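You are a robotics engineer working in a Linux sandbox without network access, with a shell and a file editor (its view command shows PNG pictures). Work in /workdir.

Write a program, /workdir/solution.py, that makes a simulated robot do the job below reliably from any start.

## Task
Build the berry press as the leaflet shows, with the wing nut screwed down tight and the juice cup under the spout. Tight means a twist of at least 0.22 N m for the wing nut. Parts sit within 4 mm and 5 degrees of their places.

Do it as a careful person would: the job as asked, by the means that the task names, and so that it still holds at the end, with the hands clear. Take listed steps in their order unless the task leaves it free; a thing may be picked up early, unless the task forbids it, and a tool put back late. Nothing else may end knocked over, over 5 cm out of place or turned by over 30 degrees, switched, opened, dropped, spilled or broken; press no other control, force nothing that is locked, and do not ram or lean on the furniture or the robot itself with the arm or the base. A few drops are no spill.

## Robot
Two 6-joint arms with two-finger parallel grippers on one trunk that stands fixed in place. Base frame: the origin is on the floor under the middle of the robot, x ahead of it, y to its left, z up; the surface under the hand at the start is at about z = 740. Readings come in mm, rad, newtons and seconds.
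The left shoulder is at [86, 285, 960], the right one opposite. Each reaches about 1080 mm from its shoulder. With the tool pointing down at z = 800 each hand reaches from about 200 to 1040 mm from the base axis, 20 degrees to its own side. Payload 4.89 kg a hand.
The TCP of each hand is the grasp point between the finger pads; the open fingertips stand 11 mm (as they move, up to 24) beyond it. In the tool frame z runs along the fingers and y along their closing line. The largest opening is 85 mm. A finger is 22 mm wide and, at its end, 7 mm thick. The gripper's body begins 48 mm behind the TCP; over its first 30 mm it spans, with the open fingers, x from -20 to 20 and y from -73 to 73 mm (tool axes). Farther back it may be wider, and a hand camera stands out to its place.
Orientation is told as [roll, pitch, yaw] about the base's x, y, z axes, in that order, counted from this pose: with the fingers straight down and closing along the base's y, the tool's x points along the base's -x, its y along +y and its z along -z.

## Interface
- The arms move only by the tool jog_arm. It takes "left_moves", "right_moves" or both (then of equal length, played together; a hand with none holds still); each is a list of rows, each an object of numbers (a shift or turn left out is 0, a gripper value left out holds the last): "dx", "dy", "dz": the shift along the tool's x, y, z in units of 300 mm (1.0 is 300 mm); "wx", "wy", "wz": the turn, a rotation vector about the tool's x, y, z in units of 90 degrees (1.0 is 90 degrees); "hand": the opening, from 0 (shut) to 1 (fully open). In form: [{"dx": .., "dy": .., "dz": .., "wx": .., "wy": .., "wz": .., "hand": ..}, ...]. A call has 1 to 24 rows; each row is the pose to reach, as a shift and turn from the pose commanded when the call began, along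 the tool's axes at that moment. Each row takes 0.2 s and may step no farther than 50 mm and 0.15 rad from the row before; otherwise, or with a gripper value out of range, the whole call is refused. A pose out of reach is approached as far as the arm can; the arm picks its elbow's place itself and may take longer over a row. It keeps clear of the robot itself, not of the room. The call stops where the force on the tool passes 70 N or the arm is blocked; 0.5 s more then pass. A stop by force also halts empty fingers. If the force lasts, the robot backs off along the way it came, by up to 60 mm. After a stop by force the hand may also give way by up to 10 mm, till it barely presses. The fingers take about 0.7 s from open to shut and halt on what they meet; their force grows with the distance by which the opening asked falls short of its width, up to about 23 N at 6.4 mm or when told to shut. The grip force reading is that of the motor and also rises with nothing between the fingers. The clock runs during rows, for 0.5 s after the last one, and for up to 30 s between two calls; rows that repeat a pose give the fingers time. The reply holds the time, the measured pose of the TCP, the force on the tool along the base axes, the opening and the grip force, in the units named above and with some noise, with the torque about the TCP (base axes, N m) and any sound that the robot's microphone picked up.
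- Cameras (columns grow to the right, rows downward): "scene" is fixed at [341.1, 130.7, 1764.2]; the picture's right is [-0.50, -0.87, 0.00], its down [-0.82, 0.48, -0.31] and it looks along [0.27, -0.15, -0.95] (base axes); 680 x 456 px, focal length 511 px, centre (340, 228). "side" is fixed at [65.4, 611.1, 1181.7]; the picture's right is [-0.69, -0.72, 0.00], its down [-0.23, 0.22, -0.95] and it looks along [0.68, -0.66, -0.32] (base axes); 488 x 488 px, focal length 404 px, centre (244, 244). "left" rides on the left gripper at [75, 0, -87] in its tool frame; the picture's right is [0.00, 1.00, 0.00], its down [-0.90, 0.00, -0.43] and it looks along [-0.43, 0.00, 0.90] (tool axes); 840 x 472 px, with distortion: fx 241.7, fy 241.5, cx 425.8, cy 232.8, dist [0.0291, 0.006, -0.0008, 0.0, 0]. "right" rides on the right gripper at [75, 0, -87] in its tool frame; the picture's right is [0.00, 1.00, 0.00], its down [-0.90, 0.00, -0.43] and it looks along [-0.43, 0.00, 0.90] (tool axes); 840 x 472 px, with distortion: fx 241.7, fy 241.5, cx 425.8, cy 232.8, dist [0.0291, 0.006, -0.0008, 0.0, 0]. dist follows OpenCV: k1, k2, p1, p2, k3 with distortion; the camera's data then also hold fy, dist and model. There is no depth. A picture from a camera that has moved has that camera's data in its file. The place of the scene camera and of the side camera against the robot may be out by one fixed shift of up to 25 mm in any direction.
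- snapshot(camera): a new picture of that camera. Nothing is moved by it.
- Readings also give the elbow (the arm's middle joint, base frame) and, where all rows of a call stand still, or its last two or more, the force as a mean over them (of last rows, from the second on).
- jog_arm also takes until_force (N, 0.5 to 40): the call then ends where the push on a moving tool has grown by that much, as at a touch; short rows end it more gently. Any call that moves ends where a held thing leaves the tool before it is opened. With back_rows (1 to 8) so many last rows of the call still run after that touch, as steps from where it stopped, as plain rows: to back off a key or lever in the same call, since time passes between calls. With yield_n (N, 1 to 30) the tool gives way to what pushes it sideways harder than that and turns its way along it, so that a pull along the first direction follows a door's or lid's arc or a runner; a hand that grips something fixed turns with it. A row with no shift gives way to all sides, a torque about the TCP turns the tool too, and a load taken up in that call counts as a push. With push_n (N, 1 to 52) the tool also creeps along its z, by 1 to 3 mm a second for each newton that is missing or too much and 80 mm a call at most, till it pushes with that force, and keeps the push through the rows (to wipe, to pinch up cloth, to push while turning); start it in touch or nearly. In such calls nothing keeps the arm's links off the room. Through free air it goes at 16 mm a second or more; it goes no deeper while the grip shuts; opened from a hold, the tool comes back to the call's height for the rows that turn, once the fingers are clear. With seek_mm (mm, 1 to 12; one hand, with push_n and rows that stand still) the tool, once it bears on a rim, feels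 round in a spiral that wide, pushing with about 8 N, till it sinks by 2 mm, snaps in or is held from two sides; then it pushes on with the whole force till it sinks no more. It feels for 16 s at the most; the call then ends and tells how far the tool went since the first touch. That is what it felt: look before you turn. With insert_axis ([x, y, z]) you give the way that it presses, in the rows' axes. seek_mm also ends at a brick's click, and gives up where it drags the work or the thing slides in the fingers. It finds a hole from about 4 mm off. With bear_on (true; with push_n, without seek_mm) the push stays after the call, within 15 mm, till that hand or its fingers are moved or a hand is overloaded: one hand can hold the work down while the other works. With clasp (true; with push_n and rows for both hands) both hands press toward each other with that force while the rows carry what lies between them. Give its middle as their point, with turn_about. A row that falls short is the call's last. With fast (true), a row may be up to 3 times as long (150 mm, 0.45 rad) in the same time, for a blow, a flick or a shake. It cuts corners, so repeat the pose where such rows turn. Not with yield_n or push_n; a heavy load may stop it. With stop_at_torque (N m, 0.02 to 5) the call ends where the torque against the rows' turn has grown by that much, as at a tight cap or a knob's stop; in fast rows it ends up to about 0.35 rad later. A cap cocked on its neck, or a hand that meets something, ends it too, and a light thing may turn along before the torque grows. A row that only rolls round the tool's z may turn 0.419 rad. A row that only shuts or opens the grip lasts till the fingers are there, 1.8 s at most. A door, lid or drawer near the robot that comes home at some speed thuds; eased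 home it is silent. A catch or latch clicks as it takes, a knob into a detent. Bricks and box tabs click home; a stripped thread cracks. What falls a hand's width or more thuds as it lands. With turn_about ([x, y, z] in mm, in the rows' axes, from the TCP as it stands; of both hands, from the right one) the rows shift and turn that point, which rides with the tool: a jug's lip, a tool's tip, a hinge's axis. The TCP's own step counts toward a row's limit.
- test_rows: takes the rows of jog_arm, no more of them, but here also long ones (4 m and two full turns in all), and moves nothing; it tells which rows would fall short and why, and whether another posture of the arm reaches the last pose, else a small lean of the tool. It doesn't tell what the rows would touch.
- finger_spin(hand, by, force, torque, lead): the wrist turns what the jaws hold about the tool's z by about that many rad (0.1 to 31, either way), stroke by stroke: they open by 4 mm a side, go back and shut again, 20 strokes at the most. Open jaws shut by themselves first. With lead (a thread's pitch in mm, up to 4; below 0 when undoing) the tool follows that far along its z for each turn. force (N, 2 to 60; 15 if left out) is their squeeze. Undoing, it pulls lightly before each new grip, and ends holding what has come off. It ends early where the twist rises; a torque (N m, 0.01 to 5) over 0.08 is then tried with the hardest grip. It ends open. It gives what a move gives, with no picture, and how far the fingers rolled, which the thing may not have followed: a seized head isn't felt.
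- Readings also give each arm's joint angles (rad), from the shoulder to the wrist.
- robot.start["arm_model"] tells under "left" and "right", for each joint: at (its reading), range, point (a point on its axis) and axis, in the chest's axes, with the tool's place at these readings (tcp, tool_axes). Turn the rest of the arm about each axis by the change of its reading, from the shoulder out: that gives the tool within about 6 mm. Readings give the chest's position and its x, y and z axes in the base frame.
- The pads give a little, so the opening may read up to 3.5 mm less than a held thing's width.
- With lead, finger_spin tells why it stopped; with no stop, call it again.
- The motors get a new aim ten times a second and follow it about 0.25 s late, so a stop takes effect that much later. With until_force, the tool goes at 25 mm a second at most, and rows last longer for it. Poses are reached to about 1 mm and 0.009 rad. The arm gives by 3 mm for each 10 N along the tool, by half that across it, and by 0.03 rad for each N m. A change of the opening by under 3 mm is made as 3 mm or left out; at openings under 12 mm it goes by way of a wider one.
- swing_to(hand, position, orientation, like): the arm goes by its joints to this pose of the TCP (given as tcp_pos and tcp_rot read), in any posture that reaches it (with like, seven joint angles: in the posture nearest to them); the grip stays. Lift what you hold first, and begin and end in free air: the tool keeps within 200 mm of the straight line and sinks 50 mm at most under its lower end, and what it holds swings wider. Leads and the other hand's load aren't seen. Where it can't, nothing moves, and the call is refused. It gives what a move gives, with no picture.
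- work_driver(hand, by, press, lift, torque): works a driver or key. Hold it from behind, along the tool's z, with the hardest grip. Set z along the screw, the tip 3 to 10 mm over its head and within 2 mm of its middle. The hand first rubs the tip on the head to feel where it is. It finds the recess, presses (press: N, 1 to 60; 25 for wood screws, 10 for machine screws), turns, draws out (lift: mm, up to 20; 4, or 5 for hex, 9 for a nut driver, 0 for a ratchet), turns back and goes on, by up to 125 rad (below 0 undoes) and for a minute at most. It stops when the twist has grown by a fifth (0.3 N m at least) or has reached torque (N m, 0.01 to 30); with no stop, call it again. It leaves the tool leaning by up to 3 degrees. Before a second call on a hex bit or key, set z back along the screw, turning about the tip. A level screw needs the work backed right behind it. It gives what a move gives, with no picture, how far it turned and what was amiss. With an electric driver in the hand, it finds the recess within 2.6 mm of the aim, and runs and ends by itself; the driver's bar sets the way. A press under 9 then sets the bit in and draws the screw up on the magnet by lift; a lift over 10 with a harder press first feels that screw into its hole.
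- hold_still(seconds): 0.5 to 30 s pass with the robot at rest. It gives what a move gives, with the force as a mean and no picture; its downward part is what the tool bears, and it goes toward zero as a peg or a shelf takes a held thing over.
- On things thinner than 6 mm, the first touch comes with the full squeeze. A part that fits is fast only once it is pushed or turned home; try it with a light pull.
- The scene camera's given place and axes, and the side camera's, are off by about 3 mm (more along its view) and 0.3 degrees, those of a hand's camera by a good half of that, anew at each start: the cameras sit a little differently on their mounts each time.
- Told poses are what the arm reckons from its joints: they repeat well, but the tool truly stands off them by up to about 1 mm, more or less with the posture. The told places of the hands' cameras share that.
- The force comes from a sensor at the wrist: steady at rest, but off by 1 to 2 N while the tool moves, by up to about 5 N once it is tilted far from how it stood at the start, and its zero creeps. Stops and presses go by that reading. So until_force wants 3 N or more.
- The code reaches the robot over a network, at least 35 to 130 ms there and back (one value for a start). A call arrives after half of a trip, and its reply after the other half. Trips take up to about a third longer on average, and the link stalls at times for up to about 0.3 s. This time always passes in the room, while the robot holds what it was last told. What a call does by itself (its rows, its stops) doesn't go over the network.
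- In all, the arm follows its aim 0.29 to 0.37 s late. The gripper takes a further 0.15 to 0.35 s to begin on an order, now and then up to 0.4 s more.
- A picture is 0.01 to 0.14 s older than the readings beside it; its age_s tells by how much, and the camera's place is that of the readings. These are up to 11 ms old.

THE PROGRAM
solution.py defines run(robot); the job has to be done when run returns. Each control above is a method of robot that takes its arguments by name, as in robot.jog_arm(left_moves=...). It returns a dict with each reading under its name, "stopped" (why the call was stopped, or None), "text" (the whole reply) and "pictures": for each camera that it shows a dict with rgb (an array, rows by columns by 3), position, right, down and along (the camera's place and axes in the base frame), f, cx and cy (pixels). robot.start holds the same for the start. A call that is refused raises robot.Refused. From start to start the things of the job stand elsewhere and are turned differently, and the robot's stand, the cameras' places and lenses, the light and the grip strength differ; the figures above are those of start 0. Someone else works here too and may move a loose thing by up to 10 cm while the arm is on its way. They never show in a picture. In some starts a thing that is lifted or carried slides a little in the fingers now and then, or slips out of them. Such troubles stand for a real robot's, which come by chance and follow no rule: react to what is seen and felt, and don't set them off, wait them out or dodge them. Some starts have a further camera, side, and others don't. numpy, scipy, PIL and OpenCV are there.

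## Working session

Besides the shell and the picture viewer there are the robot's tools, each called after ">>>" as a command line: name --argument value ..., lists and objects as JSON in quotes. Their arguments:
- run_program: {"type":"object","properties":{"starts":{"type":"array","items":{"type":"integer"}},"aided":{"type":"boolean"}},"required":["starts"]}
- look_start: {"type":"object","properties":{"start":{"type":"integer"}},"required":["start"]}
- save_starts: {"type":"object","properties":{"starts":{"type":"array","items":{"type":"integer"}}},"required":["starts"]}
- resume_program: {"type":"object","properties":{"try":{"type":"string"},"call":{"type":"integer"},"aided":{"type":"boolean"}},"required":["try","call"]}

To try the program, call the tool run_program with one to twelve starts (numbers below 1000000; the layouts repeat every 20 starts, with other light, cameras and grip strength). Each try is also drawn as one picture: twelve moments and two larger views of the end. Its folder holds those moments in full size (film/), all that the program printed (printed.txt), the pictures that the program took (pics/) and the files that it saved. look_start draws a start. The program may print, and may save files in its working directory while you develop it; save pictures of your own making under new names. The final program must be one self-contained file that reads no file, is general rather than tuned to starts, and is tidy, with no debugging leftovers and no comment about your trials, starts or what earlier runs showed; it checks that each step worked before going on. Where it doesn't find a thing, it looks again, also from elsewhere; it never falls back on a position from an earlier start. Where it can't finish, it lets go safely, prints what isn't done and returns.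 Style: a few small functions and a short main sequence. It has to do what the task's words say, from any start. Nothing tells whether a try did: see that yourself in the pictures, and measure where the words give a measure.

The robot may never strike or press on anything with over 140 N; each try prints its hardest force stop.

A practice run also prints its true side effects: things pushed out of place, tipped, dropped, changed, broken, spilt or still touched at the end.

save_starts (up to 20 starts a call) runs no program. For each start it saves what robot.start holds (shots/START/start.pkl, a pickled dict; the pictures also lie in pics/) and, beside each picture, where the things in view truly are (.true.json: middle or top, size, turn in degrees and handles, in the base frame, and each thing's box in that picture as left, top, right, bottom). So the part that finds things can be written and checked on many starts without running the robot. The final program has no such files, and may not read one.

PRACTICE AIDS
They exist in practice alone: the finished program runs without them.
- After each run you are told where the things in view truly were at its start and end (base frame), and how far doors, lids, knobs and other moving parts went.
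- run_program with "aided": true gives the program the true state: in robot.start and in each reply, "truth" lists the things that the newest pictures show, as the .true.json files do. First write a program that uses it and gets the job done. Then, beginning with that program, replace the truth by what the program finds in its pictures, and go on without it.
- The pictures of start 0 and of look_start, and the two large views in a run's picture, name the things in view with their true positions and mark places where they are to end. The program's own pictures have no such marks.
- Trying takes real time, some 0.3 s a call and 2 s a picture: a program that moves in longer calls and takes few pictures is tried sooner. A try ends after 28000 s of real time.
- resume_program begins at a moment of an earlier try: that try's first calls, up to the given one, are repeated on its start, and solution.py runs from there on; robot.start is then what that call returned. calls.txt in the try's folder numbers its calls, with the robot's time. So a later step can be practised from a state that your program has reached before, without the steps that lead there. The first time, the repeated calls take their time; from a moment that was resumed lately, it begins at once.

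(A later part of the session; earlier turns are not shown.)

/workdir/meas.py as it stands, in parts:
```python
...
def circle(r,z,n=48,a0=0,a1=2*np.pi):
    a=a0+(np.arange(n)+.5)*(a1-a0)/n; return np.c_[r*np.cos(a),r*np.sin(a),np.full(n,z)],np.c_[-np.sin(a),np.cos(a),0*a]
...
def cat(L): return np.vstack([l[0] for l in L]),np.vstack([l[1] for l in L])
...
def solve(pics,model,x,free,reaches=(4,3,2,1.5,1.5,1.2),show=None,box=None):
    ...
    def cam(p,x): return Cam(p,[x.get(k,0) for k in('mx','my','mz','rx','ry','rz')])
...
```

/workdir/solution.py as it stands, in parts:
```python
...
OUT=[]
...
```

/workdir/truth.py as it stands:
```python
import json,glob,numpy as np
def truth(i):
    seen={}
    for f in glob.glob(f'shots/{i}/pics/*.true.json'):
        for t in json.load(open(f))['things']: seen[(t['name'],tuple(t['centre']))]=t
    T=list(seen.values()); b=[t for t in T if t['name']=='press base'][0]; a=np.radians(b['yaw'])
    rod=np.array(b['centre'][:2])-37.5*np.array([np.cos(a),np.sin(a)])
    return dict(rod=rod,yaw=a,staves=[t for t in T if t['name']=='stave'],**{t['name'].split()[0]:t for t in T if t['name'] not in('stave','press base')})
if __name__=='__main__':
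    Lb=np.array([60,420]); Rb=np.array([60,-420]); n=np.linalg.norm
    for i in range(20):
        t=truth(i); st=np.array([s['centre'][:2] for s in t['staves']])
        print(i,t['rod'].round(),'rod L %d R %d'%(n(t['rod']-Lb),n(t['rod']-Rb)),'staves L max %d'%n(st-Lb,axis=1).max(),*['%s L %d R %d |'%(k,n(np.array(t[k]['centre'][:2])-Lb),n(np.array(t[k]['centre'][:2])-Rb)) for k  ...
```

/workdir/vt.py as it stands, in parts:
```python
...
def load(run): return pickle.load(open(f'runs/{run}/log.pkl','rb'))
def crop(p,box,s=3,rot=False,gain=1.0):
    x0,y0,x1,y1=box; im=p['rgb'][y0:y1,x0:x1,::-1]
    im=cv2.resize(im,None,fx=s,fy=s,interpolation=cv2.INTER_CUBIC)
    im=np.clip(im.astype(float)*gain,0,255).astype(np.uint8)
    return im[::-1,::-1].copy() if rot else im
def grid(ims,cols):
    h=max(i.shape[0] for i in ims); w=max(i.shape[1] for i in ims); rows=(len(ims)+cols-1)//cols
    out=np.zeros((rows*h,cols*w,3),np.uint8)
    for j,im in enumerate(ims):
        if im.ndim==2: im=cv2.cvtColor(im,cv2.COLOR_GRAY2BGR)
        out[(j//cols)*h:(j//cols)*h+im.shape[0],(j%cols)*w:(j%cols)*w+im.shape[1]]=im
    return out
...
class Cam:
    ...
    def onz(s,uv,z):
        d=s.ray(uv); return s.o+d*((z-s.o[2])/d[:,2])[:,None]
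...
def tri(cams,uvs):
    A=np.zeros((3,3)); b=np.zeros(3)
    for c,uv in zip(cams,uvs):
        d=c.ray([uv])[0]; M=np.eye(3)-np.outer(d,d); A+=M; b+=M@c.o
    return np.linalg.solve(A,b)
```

View /workdir/v/a.png

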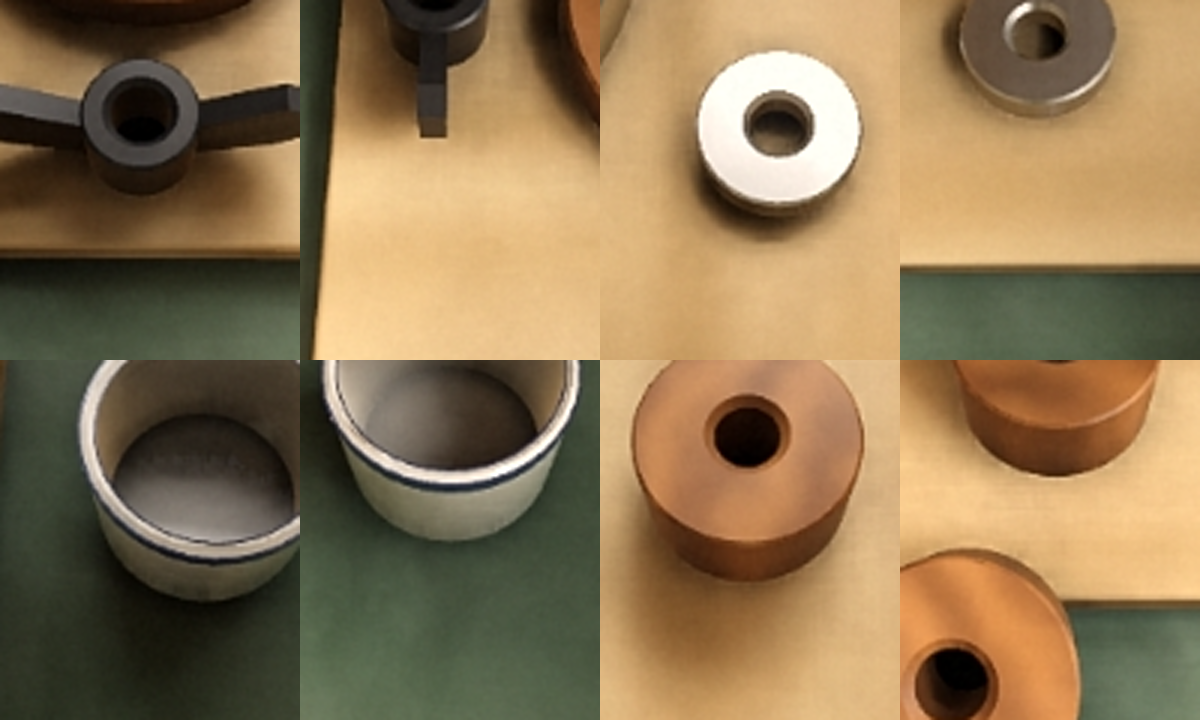

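View /workdir/v/b.png

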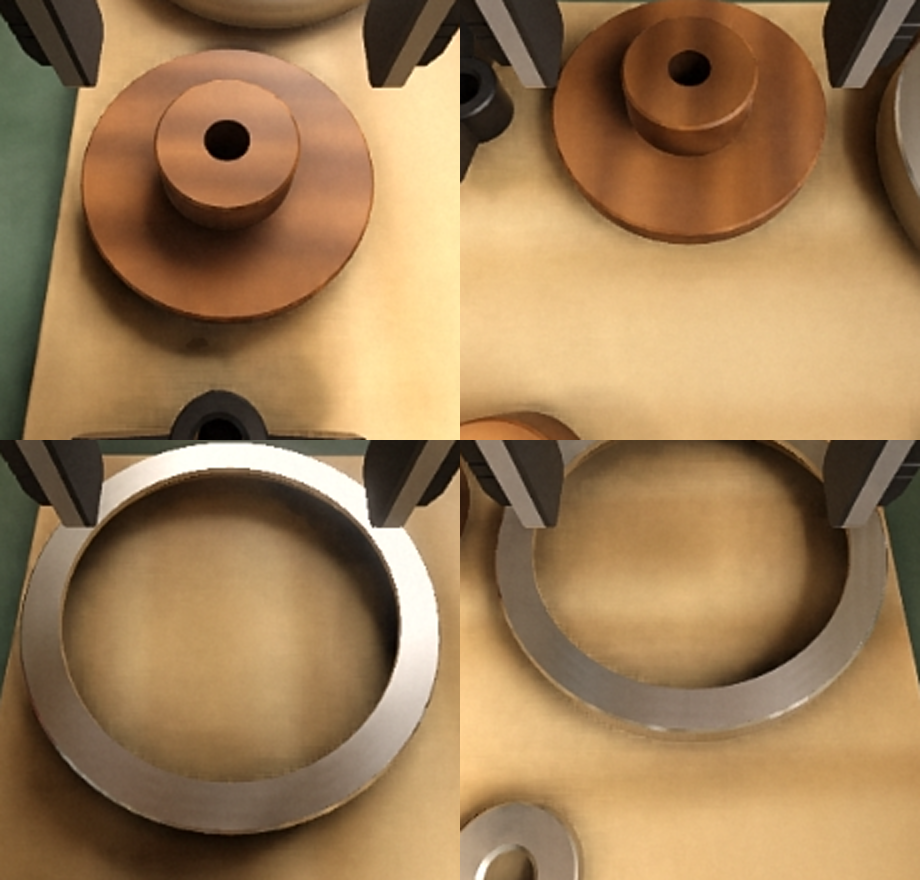

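```bash
cd /workdir && cat > /tmp/a.py <<'E'
import sys; sys.path.insert(0,'/workdir')
from meas import *
l=load('004_start0'); l2=load('002_start0'); l5=load('005_start0')
x=pickle.load(open('left0.pkl','rb')); print({k:round(v,3) for k,v in x.items()})
for k in('mx','my','mz','rx','ry','rz'): x[k]=0
pics=[l[k] for k in('R0','R1','Rspout')]+[l5['R0'],l2['spout1']]
print([k for k in l5])
x=solve(pics,press,x,['mx','my','rx','ry','rz'],reaches=(5,4,3,2,1.5,1.2))
x=solve(pics,press,x,['mx','my','mz','rx','ry','rz'],show='v/a.png',box=2)
pickle.dump(x,open('right0.pkl','wb'))
M={k:x[k] for k in('mx','my','mz','rx','ry','rz')}
def ring(*specs):
    def m(x,cam):
        L=[]
        a=np.arctan2(cam.o[1]-x['y'],cam.o[0]-x['x'])
        for r,z,kind in specs:
            if kind=='all': L.append(circle(x[r],x[z] if isinstance(z,str) else z,40))
            elif kind=='near': L.append(circle(x[r],x[z] if isinstance(z,str) else z,12,a-.9,a+.9))
            else: L.append(circle(x[r],x[z] if isinstance(z,str) else z,12,a+np.pi-.9,a+np.pi+.9))
        P,T=cat(L); return P+[x['x'],x['y'],0],T
    return m
def go(name,keys,x0,specs,free):
    print(name); pics=[l[k] if k in l else l2[k] for k in keys]
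    y=solve(pics,ring(*specs),{**M,**x0},['x','y'],reaches=(6,4,3))
    y=solve(pics,ring(*specs),y,['x','y']+free,reaches=(2,1.5,1.5,1.2,1.2),show=f'v/m_{name}.png',box=3)
go('spacer',['spacer0','spacer1','tray5','tray1'],dict(x=599,y=-284,R=23,r=7,c=9,z=780,zc=778,Rb=23),[('R','z','all'),('c','z','all'),('r','zc','all'),('Rb',752,'near')],['R','r','c','z','zc','Rb'])
go('washer',['washer0','washer1','tray3','tray4'],dict(x=738,y=-278,R=18,c=8,z=760,Rb=18),[('R','z','all'),('c','z','all'),('Rb',752,'near')],['R','c','z','Rb'])
go('board',['board0','board1','tray2','tray1'],dict(x=647,y=-162,R=22,r=7,z=786,D=49,zd=764,Db=49),[('R','z','all'),('r','z','all'),('D','zd','all'),('Db',752,'near')],['R','r','z','D','zd','Db'])
go('hoop',['hoop0','hoop1','tray3','tray1'],dict(x=784,y=-180,R=67.5,r=54.3,z=771),[('R','z','all'),('r','z','all')],['R','r','z'])
go('cup',['cup0','cup1','tray4'],dict(x=811,y=-378,R=25,r=22,z=785,Rb=22),[('R','z','all'),('r','z','all'),('Rb',740,'near')],['R','r','z','Rb'])
go('nut',['nut0','nut1','tray2'],dict(x=572,y=-162,R=12,c=8,z=772,Rb=12),[('R','z','all'),('c','z','all'),('Rb',752,'near')],['R','c','z','Rb'])
cv2.imwrite('v/b.png',grid([cv2.imread(f'v/m_{n}.png')[:260,:900] for n in('spacer','washer','cup','nut')],1))
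E
python3 /tmp/a.py
```

```text
{'x': np.float64(727.543), 'y': np.float64(125.228), 'yaw': np.float64(-1.56), 'ap': np.float64(69.575), 'r0': np.float64(50.737), 'r1': np.float64(60.891), 'h': np.float64(11.05), 'z': 824, 'rim': np.float64(91.859), 'zrim': np.float64(815.199), 'tw': np.float64(34.506), 'te': np.float64(170.467), 'zt': np.float64(744.395), 'mx': np.float64(-2.683), 'my': np.float64(1.446), 'rx': np.float64(0.005), 'ry': np.float64(0.006), 'rz': np.float64(-0.002), 'mz': np.float64(-1.138)}
['L0', 'L1', 'L2', 'L3', 'Llow0', 'R0']
mx=6.767(0.2) my=0.04966(0.3) rx=0.006004(0.0008) ry=-0.01549(0.0007) rz=-0.01025(0.0005) | med 0.44 871
mx=4.523(0.2) my=0.4692(0.3) mz=2.654(0.1) rx=0.00913(0.0008) ry=-0.006833(0.0008) rz=-0.006965(0.0004) | med 0.43 878
spacer
x=600(0.03) y=-282.3(0.03) | med 1.02 475
x=599.8(0.04) y=-282.1(0.03) R=23.39(0.04) r=6.691(0.04) c=8.233(0.04) z=781.7(0.1) zc=779.2(0.1) Rb=23.39(0.07) | med 0.51 434
washer
x=736.1(0.03) y=-282.1(0.03) | med 0.91 322
x=736.1(0.06) y=-282(0.04) R=18.55(0.04) c=8.145(0.04) z=760(0.1) Rb=17.2(0.08) | med 0.33 266
board
x=647.9(0.03) y=-160.6(0.03) | med 0.99 425
x=648.4(0.06) y=-160.2(0.04) R=21.63(0.04) r=6.501(0.05) z=785.3(0.1) D=49.04(0.06) zd=764.8(0.1) Db=49.18(0.09) | med 0.59 352
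hoop
x=784.5(0.04) y=-178.2(0.04) | med 0.8 273
x=785.6(0.08) y=-177.8(0.04) R=68.09(0.06) r=55.3(0.06) z=769.5(0.1) | med 0.39 239
cup
x=810.6(0.04) y=-382.9(0.05) | med 1.32 177
x=810.4(0.07) y=-383.9(0.06) R=24.69(0.06) r=23.15(0.05) z=784.8(0.1) Rb=21.47(0.1) | med 0.56 153
nut
x=571.4(0.04) y=-161.5(0.04) | med 1.23 207
x=571.1(0.07) y=-161.4(0.06) R=11.49(0.06) c=8.156(0.05) z=772.7(0.1) Rb=11.54(0.1) | med 0.59 164
```

View /workdir/v/b.png

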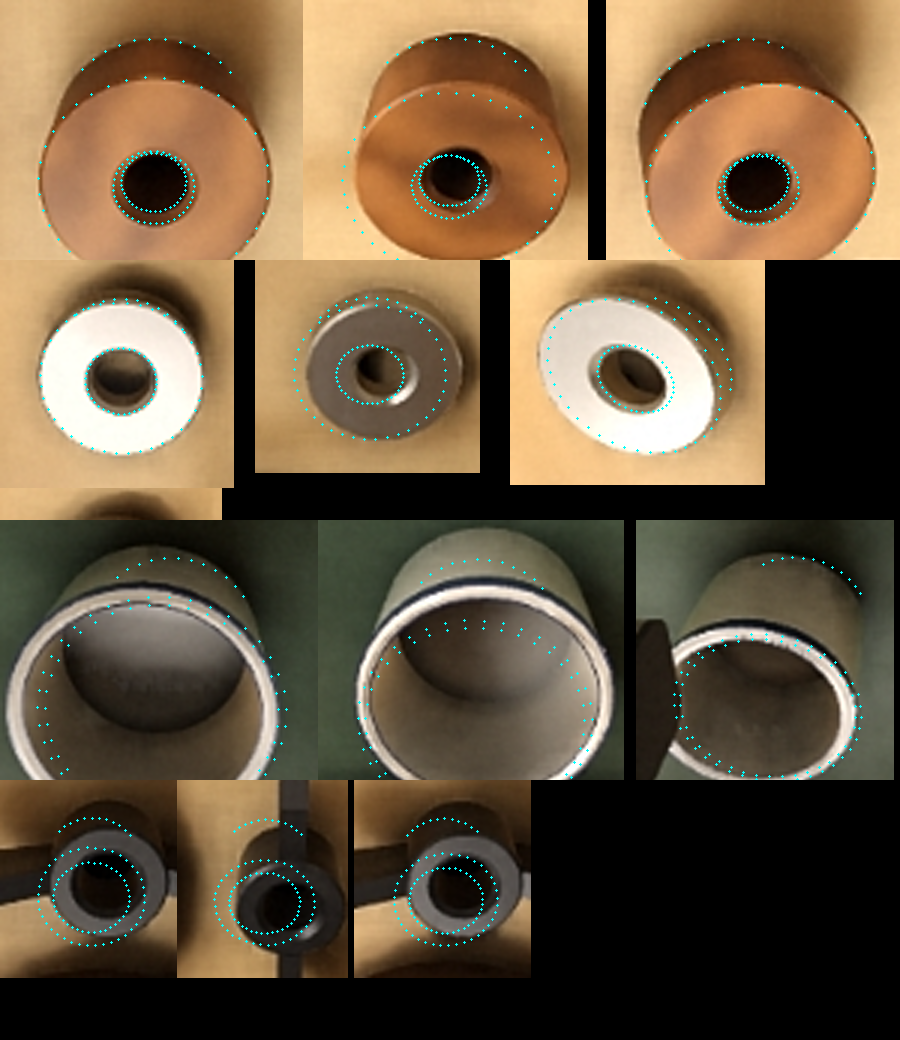

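```bash
cd /workdir && cat > /tmp/a.py <<'E'
import sys; sys.path.insert(0,'/workdir')
from meas import *
l=load('004_start0'); l2=load('002_start0'); l5=load('005_start0')
def ring(*specs):
    def m(x,cam):
        L=[]
        a=np.arctan2(cam.o[1]-x['y'],cam.o[0]-x['x'])
        for r,z,kind in specs:
            if kind=='all': L.append(circle(x[r],x[z] if isinstance(z,str) else z,40))
            elif kind=='near': L.append(circle(x[r],x[z] if isinstance(z,str) else z,12,a-.9,a+.9))
            else: L.append(circle(x[r],x[z] if isinstance(z,str) else z,12,a+np.pi-.9,a+np.pi+.9))
        P,T=cat(L); return P+[x['x'],x['y'],0],T
    return m
MK=['mx','my','mz','rx','ry','rz']
m=ring(('R','z','all'),('r','z','all'),('D','zd','all'),('Db',752,'near'))
x=dict(x=647,y=-162,R=22,r=6.5,z=786,D=49,zd=765,Db=49)
pics=[l['board0'],l['board1'],l2['tray2'],l2['tray1']]
x=solve(pics,m,x,['x','y','mx','my'],reaches=(6,5,4,3,2))
x=solve(pics,m,x,['x','y','mx','my','mz','rx','ry','rz'],reaches=(3,2,1.5,1.2),show='v/a.png')
M={k:x[k] for k in MK}
y=pickle.load(open('left0.pkl','rb')); y.update(M)
for k,p in dict(R0=l['R0'],R1=l['R1'],Rs=l['Rspout'],R05=l5['R0'],sp=l2['spout1']).items(): print(k,end=' '); solve([p],press,y,['x','y','yaw'])
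def go(name,keys,x0,specs,free):
    print(name); pics=[l[k] if k in l else l2[k] for k in keys]
    y=solve(pics,ring(*specs),{**M,**x0},['x','y'],reaches=(6,4,3))
    y=solve(pics,ring(*specs),y,['x','y']+free,reaches=(3,2,1.5,1.5,1.2,1.2),show=f'v/m_{name}.png',box=3)
go('spacer',['spacer0','spacer1','tray5','tray1'],dict(x=599,y=-284,R=23,r=7,c=9,z=780,zc=778,Rb=23),[('R','z','all'),('c','z','all'),('r','zc','all'),('Rb',752,'near')],['R','r','c','z','zc','Rb'])
go('washer',['washer0','washer1','tray3','tray4'],dict(x=738,y=-281,R=18,c=8,z=760,Rb=18),[('R','z','all'),('c','z','all'),('Rb',752,'near')],['R','c','z','Rb'])
go('board',['board0','board1','tray2','tray1'],dict(x=647,y=-162,R=22,r=7,z=786,D=49,zd=764,Db=49),[('R','z','all'),('r','z','all'),('D','zd','all'),('Db',752,'near')],['R','r','z','D','zd','Db'])
go('hoop',['hoop0','hoop1','tray3','tray1'],dict(x=784,y=-180,R=67.5,r=54.3,z=771),[('R','z','all'),('r','z','all')],['R','r','z'])
go('cup',['cup0','cup1','tray4'],dict(x=811,y=-378,R=27,r=24,z=785,Rb=24),[('R','z','all'),('r','z','all'),('Rb',740,'near')],['R','r','z','Rb'])
go('nut',['nut0','nut1','tray2'],dict(x=571,y=-163,R=12,c=8,z=774,Rb=12),[('R','z','all'),('c','z','all'),('Rb',752,'near')],['R','c','z','Rb'])
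cv2.imwrite('v/b.png',grid([cv2.imread(f'v/m_{n}.png')[:260,:900] for n in('spacer','washer','cup','nut')],1))
pickle.dump(M,open('right0.pkl','wb'))
E
python3 /tmp/a.py
```

```text
x=647.4(0.04) y=-162.1(0.04) mx=1.196(0.04) my=-2.226(0.04) | med 0.56 458
x=647.8(0.05) y=-161.9(0.05) mx=2.087(0.2) my=-0.2977(0.2) mz=1.391(0.1) rx=0.009806(0.0009) ry=-0.004296(0.0008) rz=0.01038(0.0008) | med 0.35 447
R0 x=728.2(0.05) y=125.3(0.06) yaw=-1.576(0.001) | med 0.27 281
R1 x=727.7(0.05) y=126.5(0.05) yaw=-1.575(0.001) | med 0.3 291
Rs x=733.8(3) y=124.4(0.2) yaw=-1.598(0.02) | med 0.27 22
R05 x=729.5(0.05) y=124.9(0.05) yaw=-1.574(0.0009) | med 0.25 287
sp x=739.5(3) y=122.7(0.3) yaw=-1.633(0.02) | med 0.26 22
spacer
x=599.6(0.02) y=-283.7(0.02) | med 0.74 513
x=599.6(0.03) y=-283.8(0.03) R=23.52(0.03) r=6.892(0.03) c=8.67(0.04) z=780.6(0.08) zc=778.1(0.09) Rb=24.17(0.06) | med 0.31 492
washer
x=734.9(0.03) y=-283.7(0.03) | med 1.2 347
x=734.4(0.04) y=-283.7(0.03) R=18.43(0.04) c=8.056(0.04) z=762(0.07) Rb=15.93(0.07) | med 0.34 311
board
x=647.8(0.02) y=-161.9(0.02) | med 0.49 462
x=647.5(0.03) y=-161.8(0.03) R=21.26(0.04) r=6.765(0.03) z=786.3(0.07) D=48.62(0.04) zd=765.8(0.1) Db=48.79(0.07) | med 0.25 449
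hoop
x=784.1(0.04) y=-180.4(0.04) | med 0.76 286
x=784.4(0.05) y=-180(0.04) R=67.72(0.05) r=55.17(0.04) z=770.4(0.09) | med 0.37 258
cup
x=811.2(0.05) y=-379(0.09) | med 1.34 105
x=811.2(0.1) y=-379.6(0.1) R=27.01(0.1) r=23.53(0.09) z=785.5(0.2) Rb=22.58(0.1) | med 0.47 80
nut
x=570.6(0.04) y=-162.7(0.04) | med 1.18 214
x=570.3(0.06) y=-162.7(0.06) R=11.53(0.05) c=8.547(0.05) z=773.3(0.1) Rb=12.02(0.1) | med 0.51 173
```

View /workdir/v/b.png

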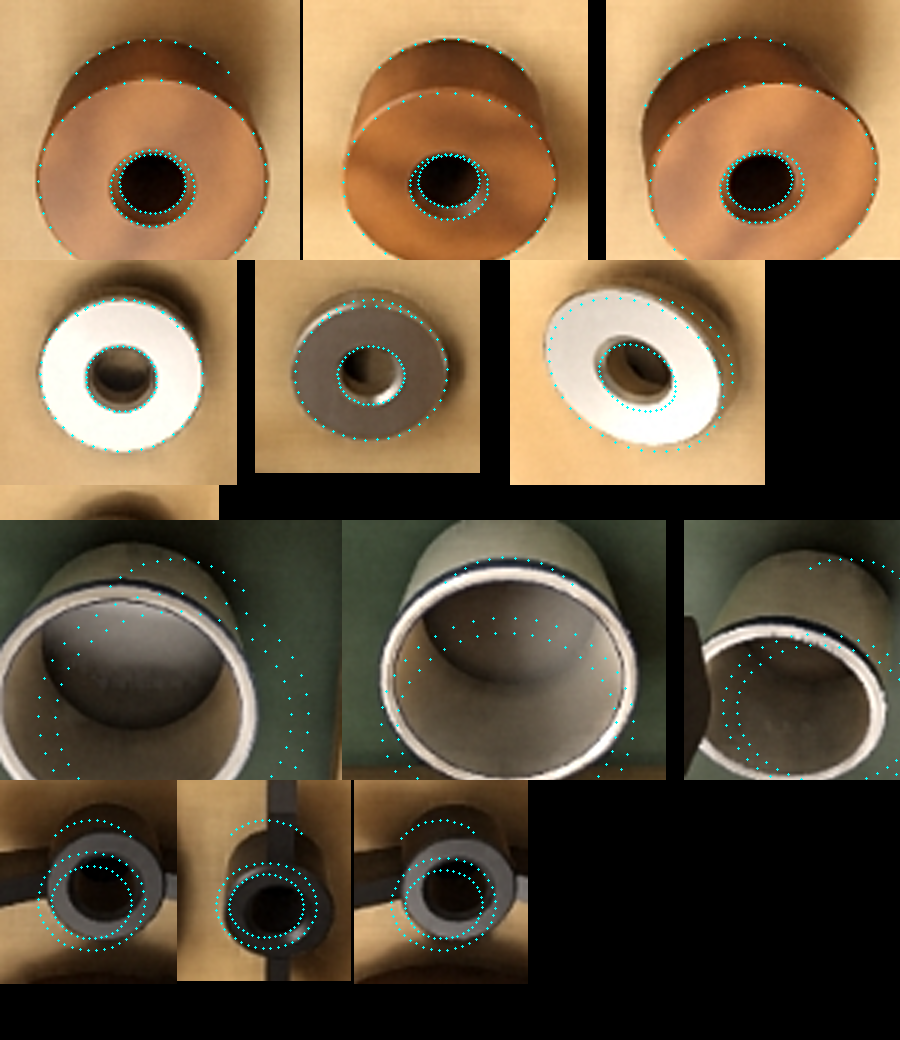

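```bash
cd /workdir && cat >> meas.py <<'E'
def ring(*specs):
    def m(x,cam):
        L=[]
        a=np.arctan2(cam.o[1]-x['y'],cam.o[0]-x['x'])
        for r,z,kind in specs:
            if kind=='all': L.append(circle(x[r],x[z] if isinstance(z,str) else z,40))
            elif kind=='near': L.append(circle(x[r],x[z] if isinstance(z,str) else z,12,a-.9,a+.9))
            else: L.append(circle(x[r],x[z] if isinstance(z,str) else z,12,a+np.pi-.9,a+np.pi+.9))
        P,T=cat(L); return P+[x['x'],x['y'],0],T
    return m
MK=['mx','my','mz','rx','ry','rz']
E
cat > /tmp/a.py <<'E'
import sys; sys.path.insert(0,'/workdir')
from meas import *
l=load('004_start0'); l2=load('002_start0'); M=pickle.load(open('right0.pkl','rb')); c=[M[k] for k in MK]
ims=[crop(l['cup0'],(330,160,480,310),3),crop(l['cup1'],(350,170,500,320),3),crop(l['nut0'],(350,150,500,300),3),crop(l['nut1'],(350,190,500,340),3)]
cv2.imwrite('v/a.png',grid(ims,2))
E
python3 /tmp/a.py
```

```text
(no output)
```

View /workdir/v/a.png

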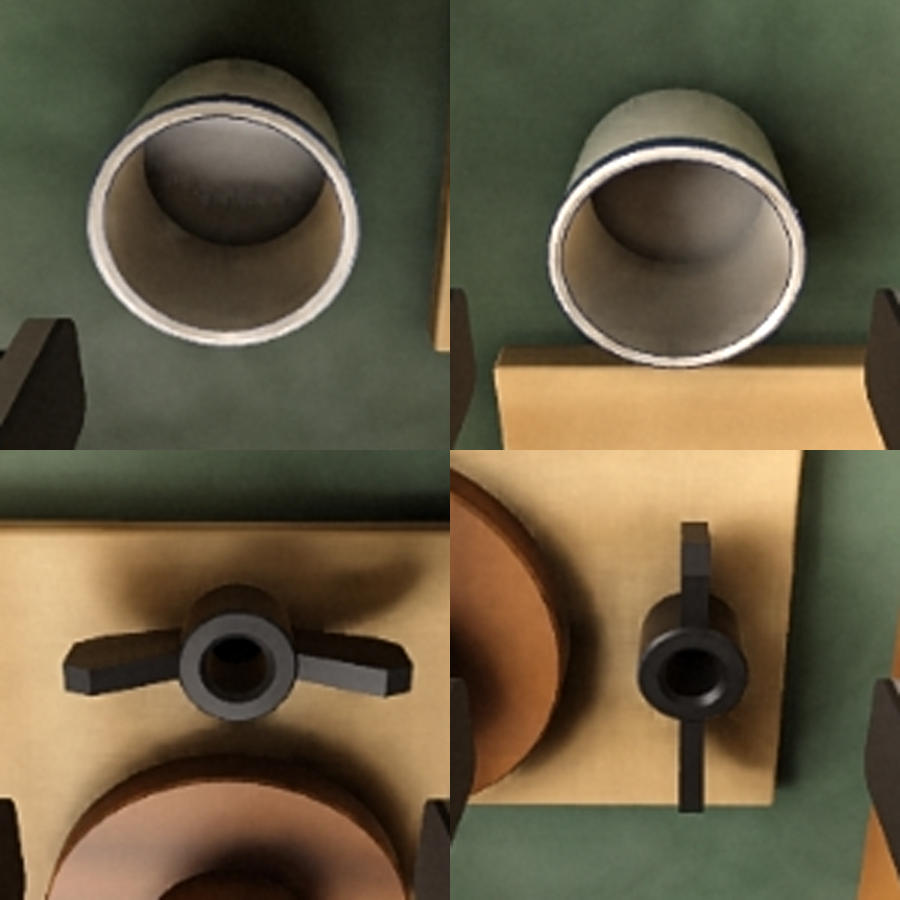

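```bash
cd /workdir && cat > /tmp/a.py <<'E'
import sys; sys.path.insert(0,'/workdir')
from meas import *
l=load('004_start0'); l2=load('002_start0'); M=pickle.load(open('right0.pkl','rb')); c=[M[k] for k in MK]
C=lambda k:Cam(l[k],c)
cup=tri([C('cup0'),C('cup1')],[(404.3,234),(425.3,255)]); nut=tri([C('nut0'),C('nut1')],[(429,222),(430.7,264)]); print(cup,nut)
f0=lambda u,v:(350+u/3-.33,150+(v-450)/3-.33); f1=lambda u,v:(350+(u-450)/3-.33,190+(v-450)/3-.33)
print('peak -y, +x side',tri([C('nut0'),C('nut1')],[f0(90,695),f1(682,577)]))
print('peak -y, -x side',tri([C('nut0'),C('nut1')],[f0(92,668),f1(709,577)]))
print('tip -y, +x side',tri([C('nut0'),C('nut1')],[f0(65,690),f1(682,543)]))
print('peak +y, +x side',tri([C('nut0'),C('nut1')],[f0(386,697),f1(679,811)]))
def go(name,keys,x0,specs,free):
    print(name); pics=[l[k] if k in l else l2[k] for k in keys]
    y=solve(pics,ring(*specs),{**M,**x0},['x','y'],reaches=(3,2))
    y=solve(pics,ring(*specs),y,['x','y']+free,reaches=(2,1.5,1.5,1.2,1.2),show=f'v/m_{name}.png',box=3)
go('cup',['cup0','cup1','tray4'],dict(x=cup[0],y=cup[1],R=26,r=23,z=cup[2],Rb=23),[('R','z','all'),('r','z','all'),('Rb',740,'near')],['R','r','z','Rb'])
go('nut',['nut0','nut1','tray2'],dict(x=nut[0],y=nut[1],R=12,c=8,z=nut[2],Rb=12),[('R','z','all'),('c','z','all'),('Rb',752,'near')],['R','c','z','Rb'])
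go('washer',['washer0','washer1'],dict(x=734.4,y=-283.7,R=18.4,c=8,z=762,Rb=18),[('R','z','all'),('c','z','all'),('Rb',752,'near')],['R','c','z','Rb'])
cv2.imwrite('v/b.png',grid([cv2.imread(f'v/m_{n}.png')[:300,:1000] for n in('cup','nut')],1))
cv2.imwrite('v/a.png',grid([crop(l2['tray5'],(200,80,640,330),1.5),crop(l2['spout2'],(420,100,840,400),1.5,True)],1))
E
python3 /tmp/a.py
```

```text
[ 810.23969812 -389.99439482  780.0768653 ] [ 567.42633225 -159.58628864  770.25655223]
peak -y, +x side [ 569.55760682 -189.85430266  780.8022486 ]
peak -y, -x side [ 564.01006594 -189.19859981  779.55793043]
tip -y, +x side [ 569.70366018 -195.84049824  777.3614708 ]
peak +y, +x side [ 570.29865585 -129.07967591  782.04789734]
cup
x=810(0.04) y=-389.6(0.04) | med 0.76 205
x=810.2(0.06) y=-389.2(0.04) R=26.21(0.04) r=23.91(0.05) z=780.4(0.1) Rb=22.93(0.1) | med 0.48 194
nut
x=568.1(0.04) y=-159.6(0.04) | med 0.93 243
x=567.3(0.04) y=-159.5(0.04) R=12.6(0.03) c=8.016(0.03) z=772.3(0.09) Rb=13.09(0.06) | med 0.22 263
washer
x=734.4(0.04) y=-283.8(0.04) | med 0.28 178
x=734.4(0.05) y=-283.7(0.04) R=18.45(0.04) c=8.099(0.04) z=762(0.1) Rb=16.51(0.1) | med 0.24 177
```

View /workdir/v/b.png

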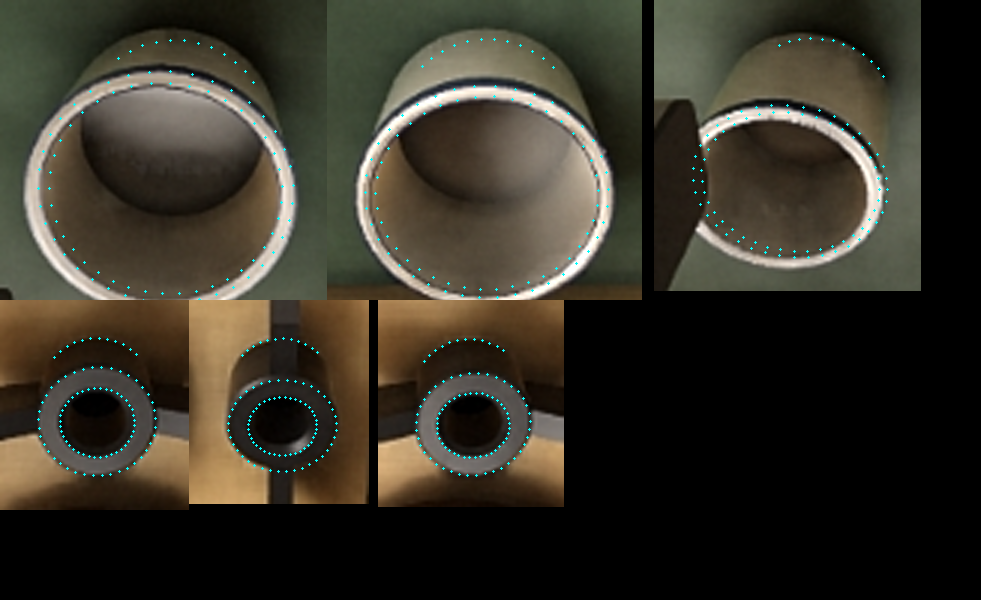

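View /workdir/v/a.png

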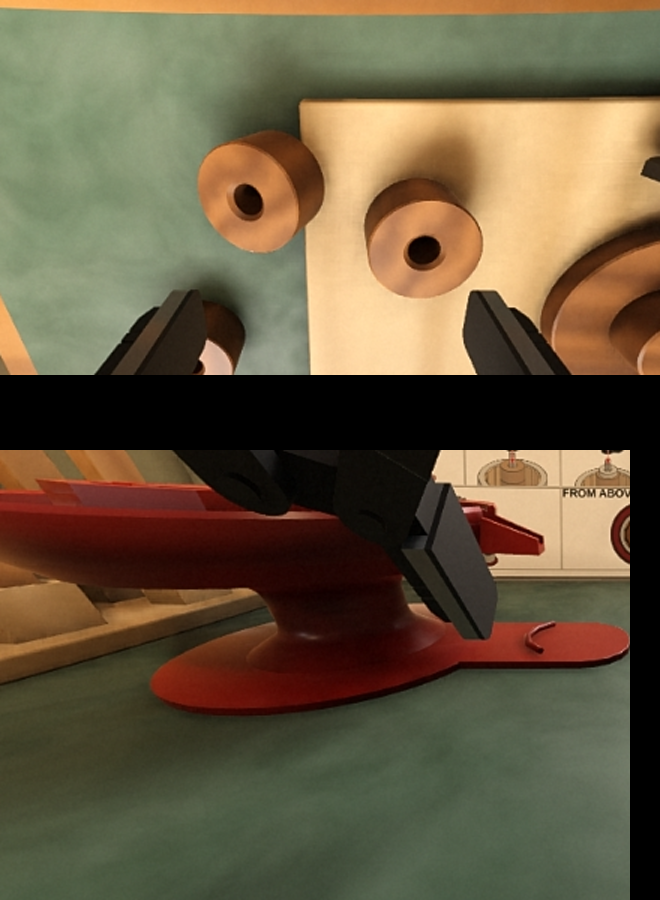

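```bash
cd /workdir && python3 truth.py && cat > /tmp/a.py <<'E'
import sys; sys.path.insert(0,'/workdir')
from meas import *
s=pickle.load(open('shots/0/start.pkl','rb')); print(s.keys()); 
for j in s['arm_model']['left']['joints'] if 'joints' in s['arm_model']['left'] else s['arm_model']['left'].items(): print(j)
l=load('004_start0'); l2=load('002_start0'); M=pickle.load(open('right0.pkl','rb')); c=[M[k] for k in MK]
C=Cam(l2['tray5'],c); print(C.onz([(200+247/1.5,80+199/1.5)],773))
cv2.imwrite('v/a.png',grid([crop(l2['tray1'],(250,120,600,340),2),crop(l['Rspout'],(300,150,560,330),2.4)],1))
E
python3 /tmp/a.py
```

```text
0 [728. 125.] rod L 730 R 862 staves L max 741 hoop L 940 R 762 | pressing L 826 R 641 | spacer L 886 R 555 | rack gap 147
1 [852. 263.] rod L 806 R 1045 staves L max 838 hoop L 938 R 911 | pressing L 811 R 799 | spacer L 1085 R 878 | rack gap 160
2 [768. 114.] rod L 771 R 887 staves L max 805 hoop L 979 R 810 | pressing L 862 R 687 | spacer L 1088 R 751 | rack gap 159
3 [620. 126.] rod L 632 R 782 staves L max 644 hoop L 875 R 680 | pressing L 758 R 551 | spacer L 1010 R 688 | rack gap 146
4 [765.  94.] rod L 776 R 873 staves L max 790 hoop L 979 R 810 | pressing L 827 R 630 | spacer L 1090 R 825 | rack gap 178
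5 [596.  91.] rod L 628 R 741 staves L max 658 hoop L 865 R 668 | pressing L 758 R 551 | spacer L 959 R 538 | rack gap 182
6 [652. 148.] rod L 650 R 820 staves L max 634 hoop L 837 R 685 | pressing L 727 R 572 | spacer L 964 R 717 | rack gap 175
7 [774. 110.] rod L 777 R 889 staves L max 800 hoop L 1114 R 921 | pressing L 862 R 687 | spacer L 962 R 668 | rack gap 161
8 [709. 116.] rod L 716 R 841 staves L max 746 hoop L 940 R 762 | pressing L 826 R 641 | spacer L 1073 R 704 | rack gap 158
9 [789. 159.] rod L 773 R 930 staves L max 832 hoop L 990 R 873 | pressing L 868 R 752 | spacer L 1127 R 852 | rack gap 164
10 [600. 151.] rod L 603 R 786 staves L max 640 hoop L 847 R 715 | pressing L 721 R 576 | spacer L 963 R 714 | rack gap 173
11 [671. 219.] rod L 643 R 884 staves L max 732 hoop L 879 R 799 | pressing L 759 R 687 | spacer L 767 R 567 | rack gap 154
12 [852. 107.] rod L 851 R 950 staves L max 886 hoop L 1060 R 906 | pressing L 939 R 780 | spacer L 1167 R 924 | rack gap 167
13 [736.  69.] rod L 761 R 834 staves L max 801 hoop L 1010 R 796 | pressing L 897 R 670 | spacer L 1166 R 843 | rack gap 154
14 [638.  90.] rod L 665 R 771 staves L max 692 hoop L 915 R 740 | pressing L 791 R 595 | spacer L 1057 R 751 | rack gap 182
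15 [828. 182.] rod L 804 R 976 staves L max 832 hoop L 1000 R 874 | pressing L 868 R 752 | spacer L 969 R 644 | rack gap 141
16 [646. 165.] rod L 638 R 828 staves L max 634 hoop L 842 R 707 | pressing L 721 R 576 | spacer L 1001 R 644 | rack gap 158
17 [792. 172.] rod L 773 R 942 staves L max 783 hoop L 972 R 852 | pressing L 838 R 714 | spacer L 1103 R 857 | rack gap 151
18 [669. 231.] rod L 637 R 891 staves L max 682 hoop L 839 R 754 | pressing L 721 R 645 | spacer L 959 R 774 | rack gap 142
19 [813. 195.] rod L 786 R 972 staves L max 860 hoop L 963 R 891 | pressing L 839 R 774 | spacer L 992 R 714 | rack gap 178
dict_keys(['stopped', 'text', 'time', 'left_tcp_pos', 'left_tcp_rot', 'left_wrist_force', 'left_ft_torque', 'left_grip_width', 'left_finger_force', 'left_joint angles', 'left_elbow', 'right_tcp_pos', 'right_tcp_rot', 'right_wrist_force', 'right_ft_torque', 'right_grip_width', 'right_finger_force', 'right_joint angles', 'right_elbow', 'chest position', 'chest axes', 'pictures', 'arm_model'])
('at', [-0.19268, 0.07435, 0.0, 1.72997, 1.80432, 1.5708, -0.19251])
('range', [[-2.96706, 2.96706], [-1.65806, 1.95477], [0.0, 0.0], [0.03491, 2.86234], [-1.15192, 4.76475], [-2.96706, 2.96706], [-3.05433, 3.05433]])
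('point', [[60.0, 420.0, 0.0], [86.4, 284.6, 0.0], [86.4, 284.6, 0.0], [92.3, 419.2, 423.8], [466.6, 492.2, 333.1], [491.0, 367.5, 333.1], [589.1, 386.7, 233.1]])
('axis', [[0.0, 0.0, -1.0], [-0.1914, 0.9815, 0.0], [0.0, 0.0, 0.0], [-0.1914, 0.9815, 0.0], [0.1914, -0.9815, 0.0], [0.9815, 0.1914, -0.0001], [0.0001, 0.0, 1.0]])
('slides', [False, False, False, False, False, False, False])
('tcp', [589.1, 386.7, 91.1])
('tool_axes', [[-1.0, -0.0002, 0.0001], [-0.0002, 1.0, 0.0], [-0.0001, 0.0, -1.0]])
[[ 577.9268085  -357.75996195  773.        ]]
```

View /workdir/v/a.png

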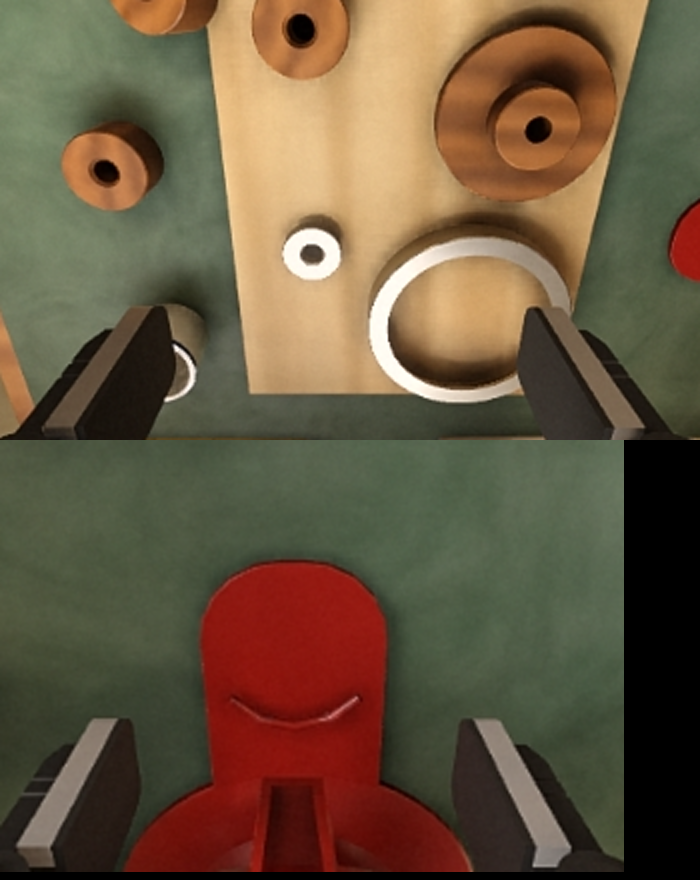

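```bash
cd /workdir && cat > /tmp/a.py <<'E'
import sys; sys.path.insert(0,'/workdir')
from meas import *
l=load('004_start0'); l2=load('002_start0'); M=pickle.load(open('right0.pkl','rb')); c=[M[k] for k in MK]
C=Cam(l['Rspout'],c); f=lambda u,v:(300+u/2.4-.3,150+(v-440)/2.4-.3)
print('end',C.onz([f(295,562),f(202,650),f(387,650)],744.4))
print('arc',C.onz([f(233,700),f(252,715),f(272,722),f(295,724),f(320,721),f(342,712),f(357,699)],747))
D=Cam(l2['spout1'],c)
cv2.imwrite('v/a.png',crop(l2['spout1'],(300,150,560,400),2.4))
E=Cam(l2['spout2'],c); g=lambda u,v:(420+(630-u)/1.5-.3,100+(450-(v-450))/1.5-.3)
print('spout tip top',tri([C,E],[f(262,779),g(544,534)]),tri([C,E],[f(324,779),g(544,534)]), 'low',tri([C,E],[f(262,779),g(543,555)]),tri([C,E],[f(324,779),g(543,555)]))
print('arc end',tri([C,E],[f(233,700),g(541,650)]),tri([C,E],[f(357,699),g(541,650)]))
print(Cam(l2['tray1'],c).onz([(250+105/2,120+171/2)],768))
E
python3 /tmp/a.py
```

```text
end [[729.3115804  -44.78436628 744.4       ]
 [764.0786389  -11.59773603 744.4       ]
 [696.10075374 -10.77449954 744.4       ]]
arc [[753.65304379   8.291164   747.        ]
 [746.80212152  15.03430882 747.        ]
 [739.25879718  18.29363152 747.        ]
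 [730.42058996  19.31375423 747.        ]
 [720.77957149  18.06421091 747.        ]
 [712.38352624  14.10790369 747.        ]
 [706.81482006   8.42296266 747.        ]]
spout tip top [738.6443053    2.54678028 804.22128515] [ 7.21166420e+02 -8.85092089e-02  8.06534265e+02] low [739.62869182   6.82807146 794.51129026] [721.0797653    3.68076741 797.75865858]
arc end [756.49707819  19.32854829 727.19746309] [706.90241973   7.52453741 747.70909301]
[[ 673.90360938 -400.98551297  768.        ]]
```

```bash
cd /workdir && cat > lib3.py <<'E'
import numpy as np, cv2, pickle, time
from scipy.spatial.transform import Rotation as Rot
DOWN=np.diag([-1.,1.,-1.]); UP=np.array([0,0,1.]); norm=np.linalg.norm
def turn(v): return Rot.from_rotvec(v).as_matrix()
def ori(yaw,lean=(0,0)): return turn([lean[0],lean[1],0])@turn([0,0,yaw])@DOWN
def split(R):
    z=-R[:,2]; ax=np.cross(UP,z); s=norm(ax); lean=ax*(np.arctan2(s,z[2])/s if s>1e-9 else 0)
    M=turn(-lean)@R@DOWN; return np.r_[np.arctan2(M[1,0],M[0,0]),lean[:2]]
LOG={}; TRACE=[]; OUT=[]
def note(*a): OUT.append(' '.join(map(str,a))); open('notes.txt','w').write('\n'.join(OUT)+'\n')
class Hand:
    def __init__(s,robot,name):
        s.robot=robot; s.name=name; s.side=1 if name=='left' else -1; s.base=np.array([60,420*s.side,960.]); s.take(robot.start)
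    def take(s,r):
        n=s.name; s.r=r
        s.pos=np.array(r[n+'_tcp_pos'],float); s.R=Rot.from_euler('xyz',r[n+'_tcp_rot']).as_matrix()@DOWN; s.ang=split(s.R); s.j=r[n+'_joint angles']
        s.force=np.array(r[n+'_wrist_force']); s.torque=np.array(r[n+'_ft_torque']); s.width=r[n+'_grip_width']; s.ff=r[n+'_finger_force']
        TRACE.append({k:v for k,v in r.items() if k!='pictures'}); return r
    def stretch(s,p,R):
        w=p-242*R[:,2]-s.base; a=np.arctan2(w[1],w[0])+s.side*np.arcsin(134/np.hypot(*w[:2]))
        e=np.array([np.cos(a),np.sin(a),0]); n=np.cross(UP,e); a5=np.cross(R[:,2],n); q=w-100*a5/norm(a5)
        return np.hypot(q@e,q[2])
    def reach(s,p,R):
        d=p-s.base; ax=np.cross(d,UP); ax/=norm(ax)
        for a in np.arange(0,0.9,0.005):
            Q=turn(ax*a)@R
            if s.stretch(p,Q)<811: break
        return Q
    def jog(s,rows,**k): return s.take(s.robot.jog_arm(**{s.name+'_moves':rows},**k))
    def row(s,p,R,hand=None):
        d=s.R.T@(p-s.pos)/300; w=Rot.from_matrix(s.R.T@R).as_rotvec()/(np.pi/2)
        r=dict(zip(('dx','dy','dz','wx','wy','wz'),map(float,np.r_[d,w])))
        if hand is not None: r['hand']=hand/85
        return r
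    def move(s,p,yaw=None,lean=(0,0),hand=None,step=46,rest=1,**k):
        a=np.r_[s.pos,s.ang]; b=np.r_[p,s.ang[0] if yaw is None else yaw,lean]
        pose=lambda t:((q:=a+(b-a)*t)[:3],s.reach(q[:3],ori(q[3],q[4:])))
        T=np.linspace(0,1,21); P=[(s.pos,s.R)]+[pose(t) for t in T[1:]]
        c=np.cumsum([0]+[max(norm(B[0]-A[0])/step,Rot.from_matrix(A[1].T@B[1]).magnitude()/.13,1e-6) for A,B in zip(P,P[1:])])
        n=int(np.ceil(c[-1]))+(2 if c[-1]>.3 and step>20 else 0); i=np.arange(n)+.5; w=np.cumsum(np.minimum(1,np.minimum(i,n-i)/2) if step>20 else np.ones(n))
        poses=[pose(t) for t in np.interp(w/w[-1]*c[-1],c,T)]
        for i in range(0,n,22):
            rows=[s.row(q,R,hand) for q,R in poses[i:i+22]]
            r=s.jog(rows+rows[-1:]*rest,**k)
            if r['stopped']: s.say('STOPPED'); return r
        if 'until_force' not in k: assert norm(p-s.pos)<5,(p,s.pos,r['text'])
        return r
    def up(s,z,**k): return s.move(np.r_[s.pos[:2],z],**k)
    def feel(s,z,f,**k): return s.up(z,step=5,until_force=f,**k)
    def grip(s,w,n=1): return s.jog([{'hand':w/85}]*n)
    def snap(s,name,cam=None):
        cam=cam or s.name; r=s.robot.snapshot(camera=cam)
        p=dict(r['pictures'][cam]); p['tcp']=(s.pos,s.R); p['width']=s.width; p['truth']=r.get('truth'); LOG[name]=p; return p
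    def say(s,t=''): note(len(TRACE),t,s.r['time'],s.pos,s.ang.round(3),'F',s.force,'T',s.torque,'w',s.width,s.ff,'|',' / '.join(l[:200] for l in s.r['text'].split('\n') if not l.startswith(('left','right','chest','time'))))
def run(robot):
    t0=time.time()
    try: main(robot)
    finally: pickle.dump(LOG,open('log.pkl','wb')); pickle.dump(TRACE,open('trace.pkl','wb')); print('real',round(time.time()-t0), time.strftime('%X'))
def unit(a): return np.array([np.cos(a),np.sin(a)])
def things(h,name): return [t for t in h.r['truth'] if t['name']==name]
def press(h):
    b=things(h,'press base')[0]; a=np.radians(b['yaw']); return np.array(b['centre'][:2])-37.5*unit(a),a
def half(a): return (a+np.pi/2)%np.pi-np.pi/2
E
cat > body.py <<'E'
def main(robot):
    L=Hand(robot,'left'); R=Hand(robot,'right')
    c,a=press(L); c=np.array([728.,125.3])
    q=np.array([647.5,-161.8])
    R.move(np.r_[q,900],yaw=0,hand=70); R.up(792); R.grip(0); R.up(1030); R.move(np.r_[c,1030]); R.snap('board_hover')
    R.feel(934,8); R.say('board down'); R.grip(70); R.up(1030); R.move([600,-250,1030]); note(press(R),things(R,'pressing board'))
    S=things(L,'stave'); order=sorted(range(len(S)),key=lambda i:(i%4*-1,i))
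    L.up(1040)
    for i,j in enumerate(order):
        t=things(L,'stave')[j]; p=np.array(t['centre'][:2]); yaw=half(np.radians(t['yaw']+90))
        L.move(np.r_[p,1000],yaw=yaw,hand=28); L.up(870); L.grip(0)
        b=a+np.radians(30)*[0,1,-1,2,-2,3,-3,4,-4,5,-5,6][i]; q=c+55.9*unit(b)
        via=c+70*unit(a+np.pi/2*np.sign(np.sin(b-a)+1e-3))
        L.up(1040)
        if np.cos(b-a)>0.1: L.move(np.r_[via,1040],yaw=half(b+np.pi/2))
        L.move(np.r_[q,1040],yaw=half(b+np.pi/2)); L.up(955); L.feel(934,10); L.grip(18); L.up(1010)
    L.move(np.r_[c,1010],yaw=0,hand=85); L.snap('staves_done'); note(press(L),[(t['centre'],t['tilt']) for t in things(L,'stave')])
    L.move([600,400,1030]); L.say('end')
E
cat lib3.py body.py > solution.py
```

```text
(no output)
```

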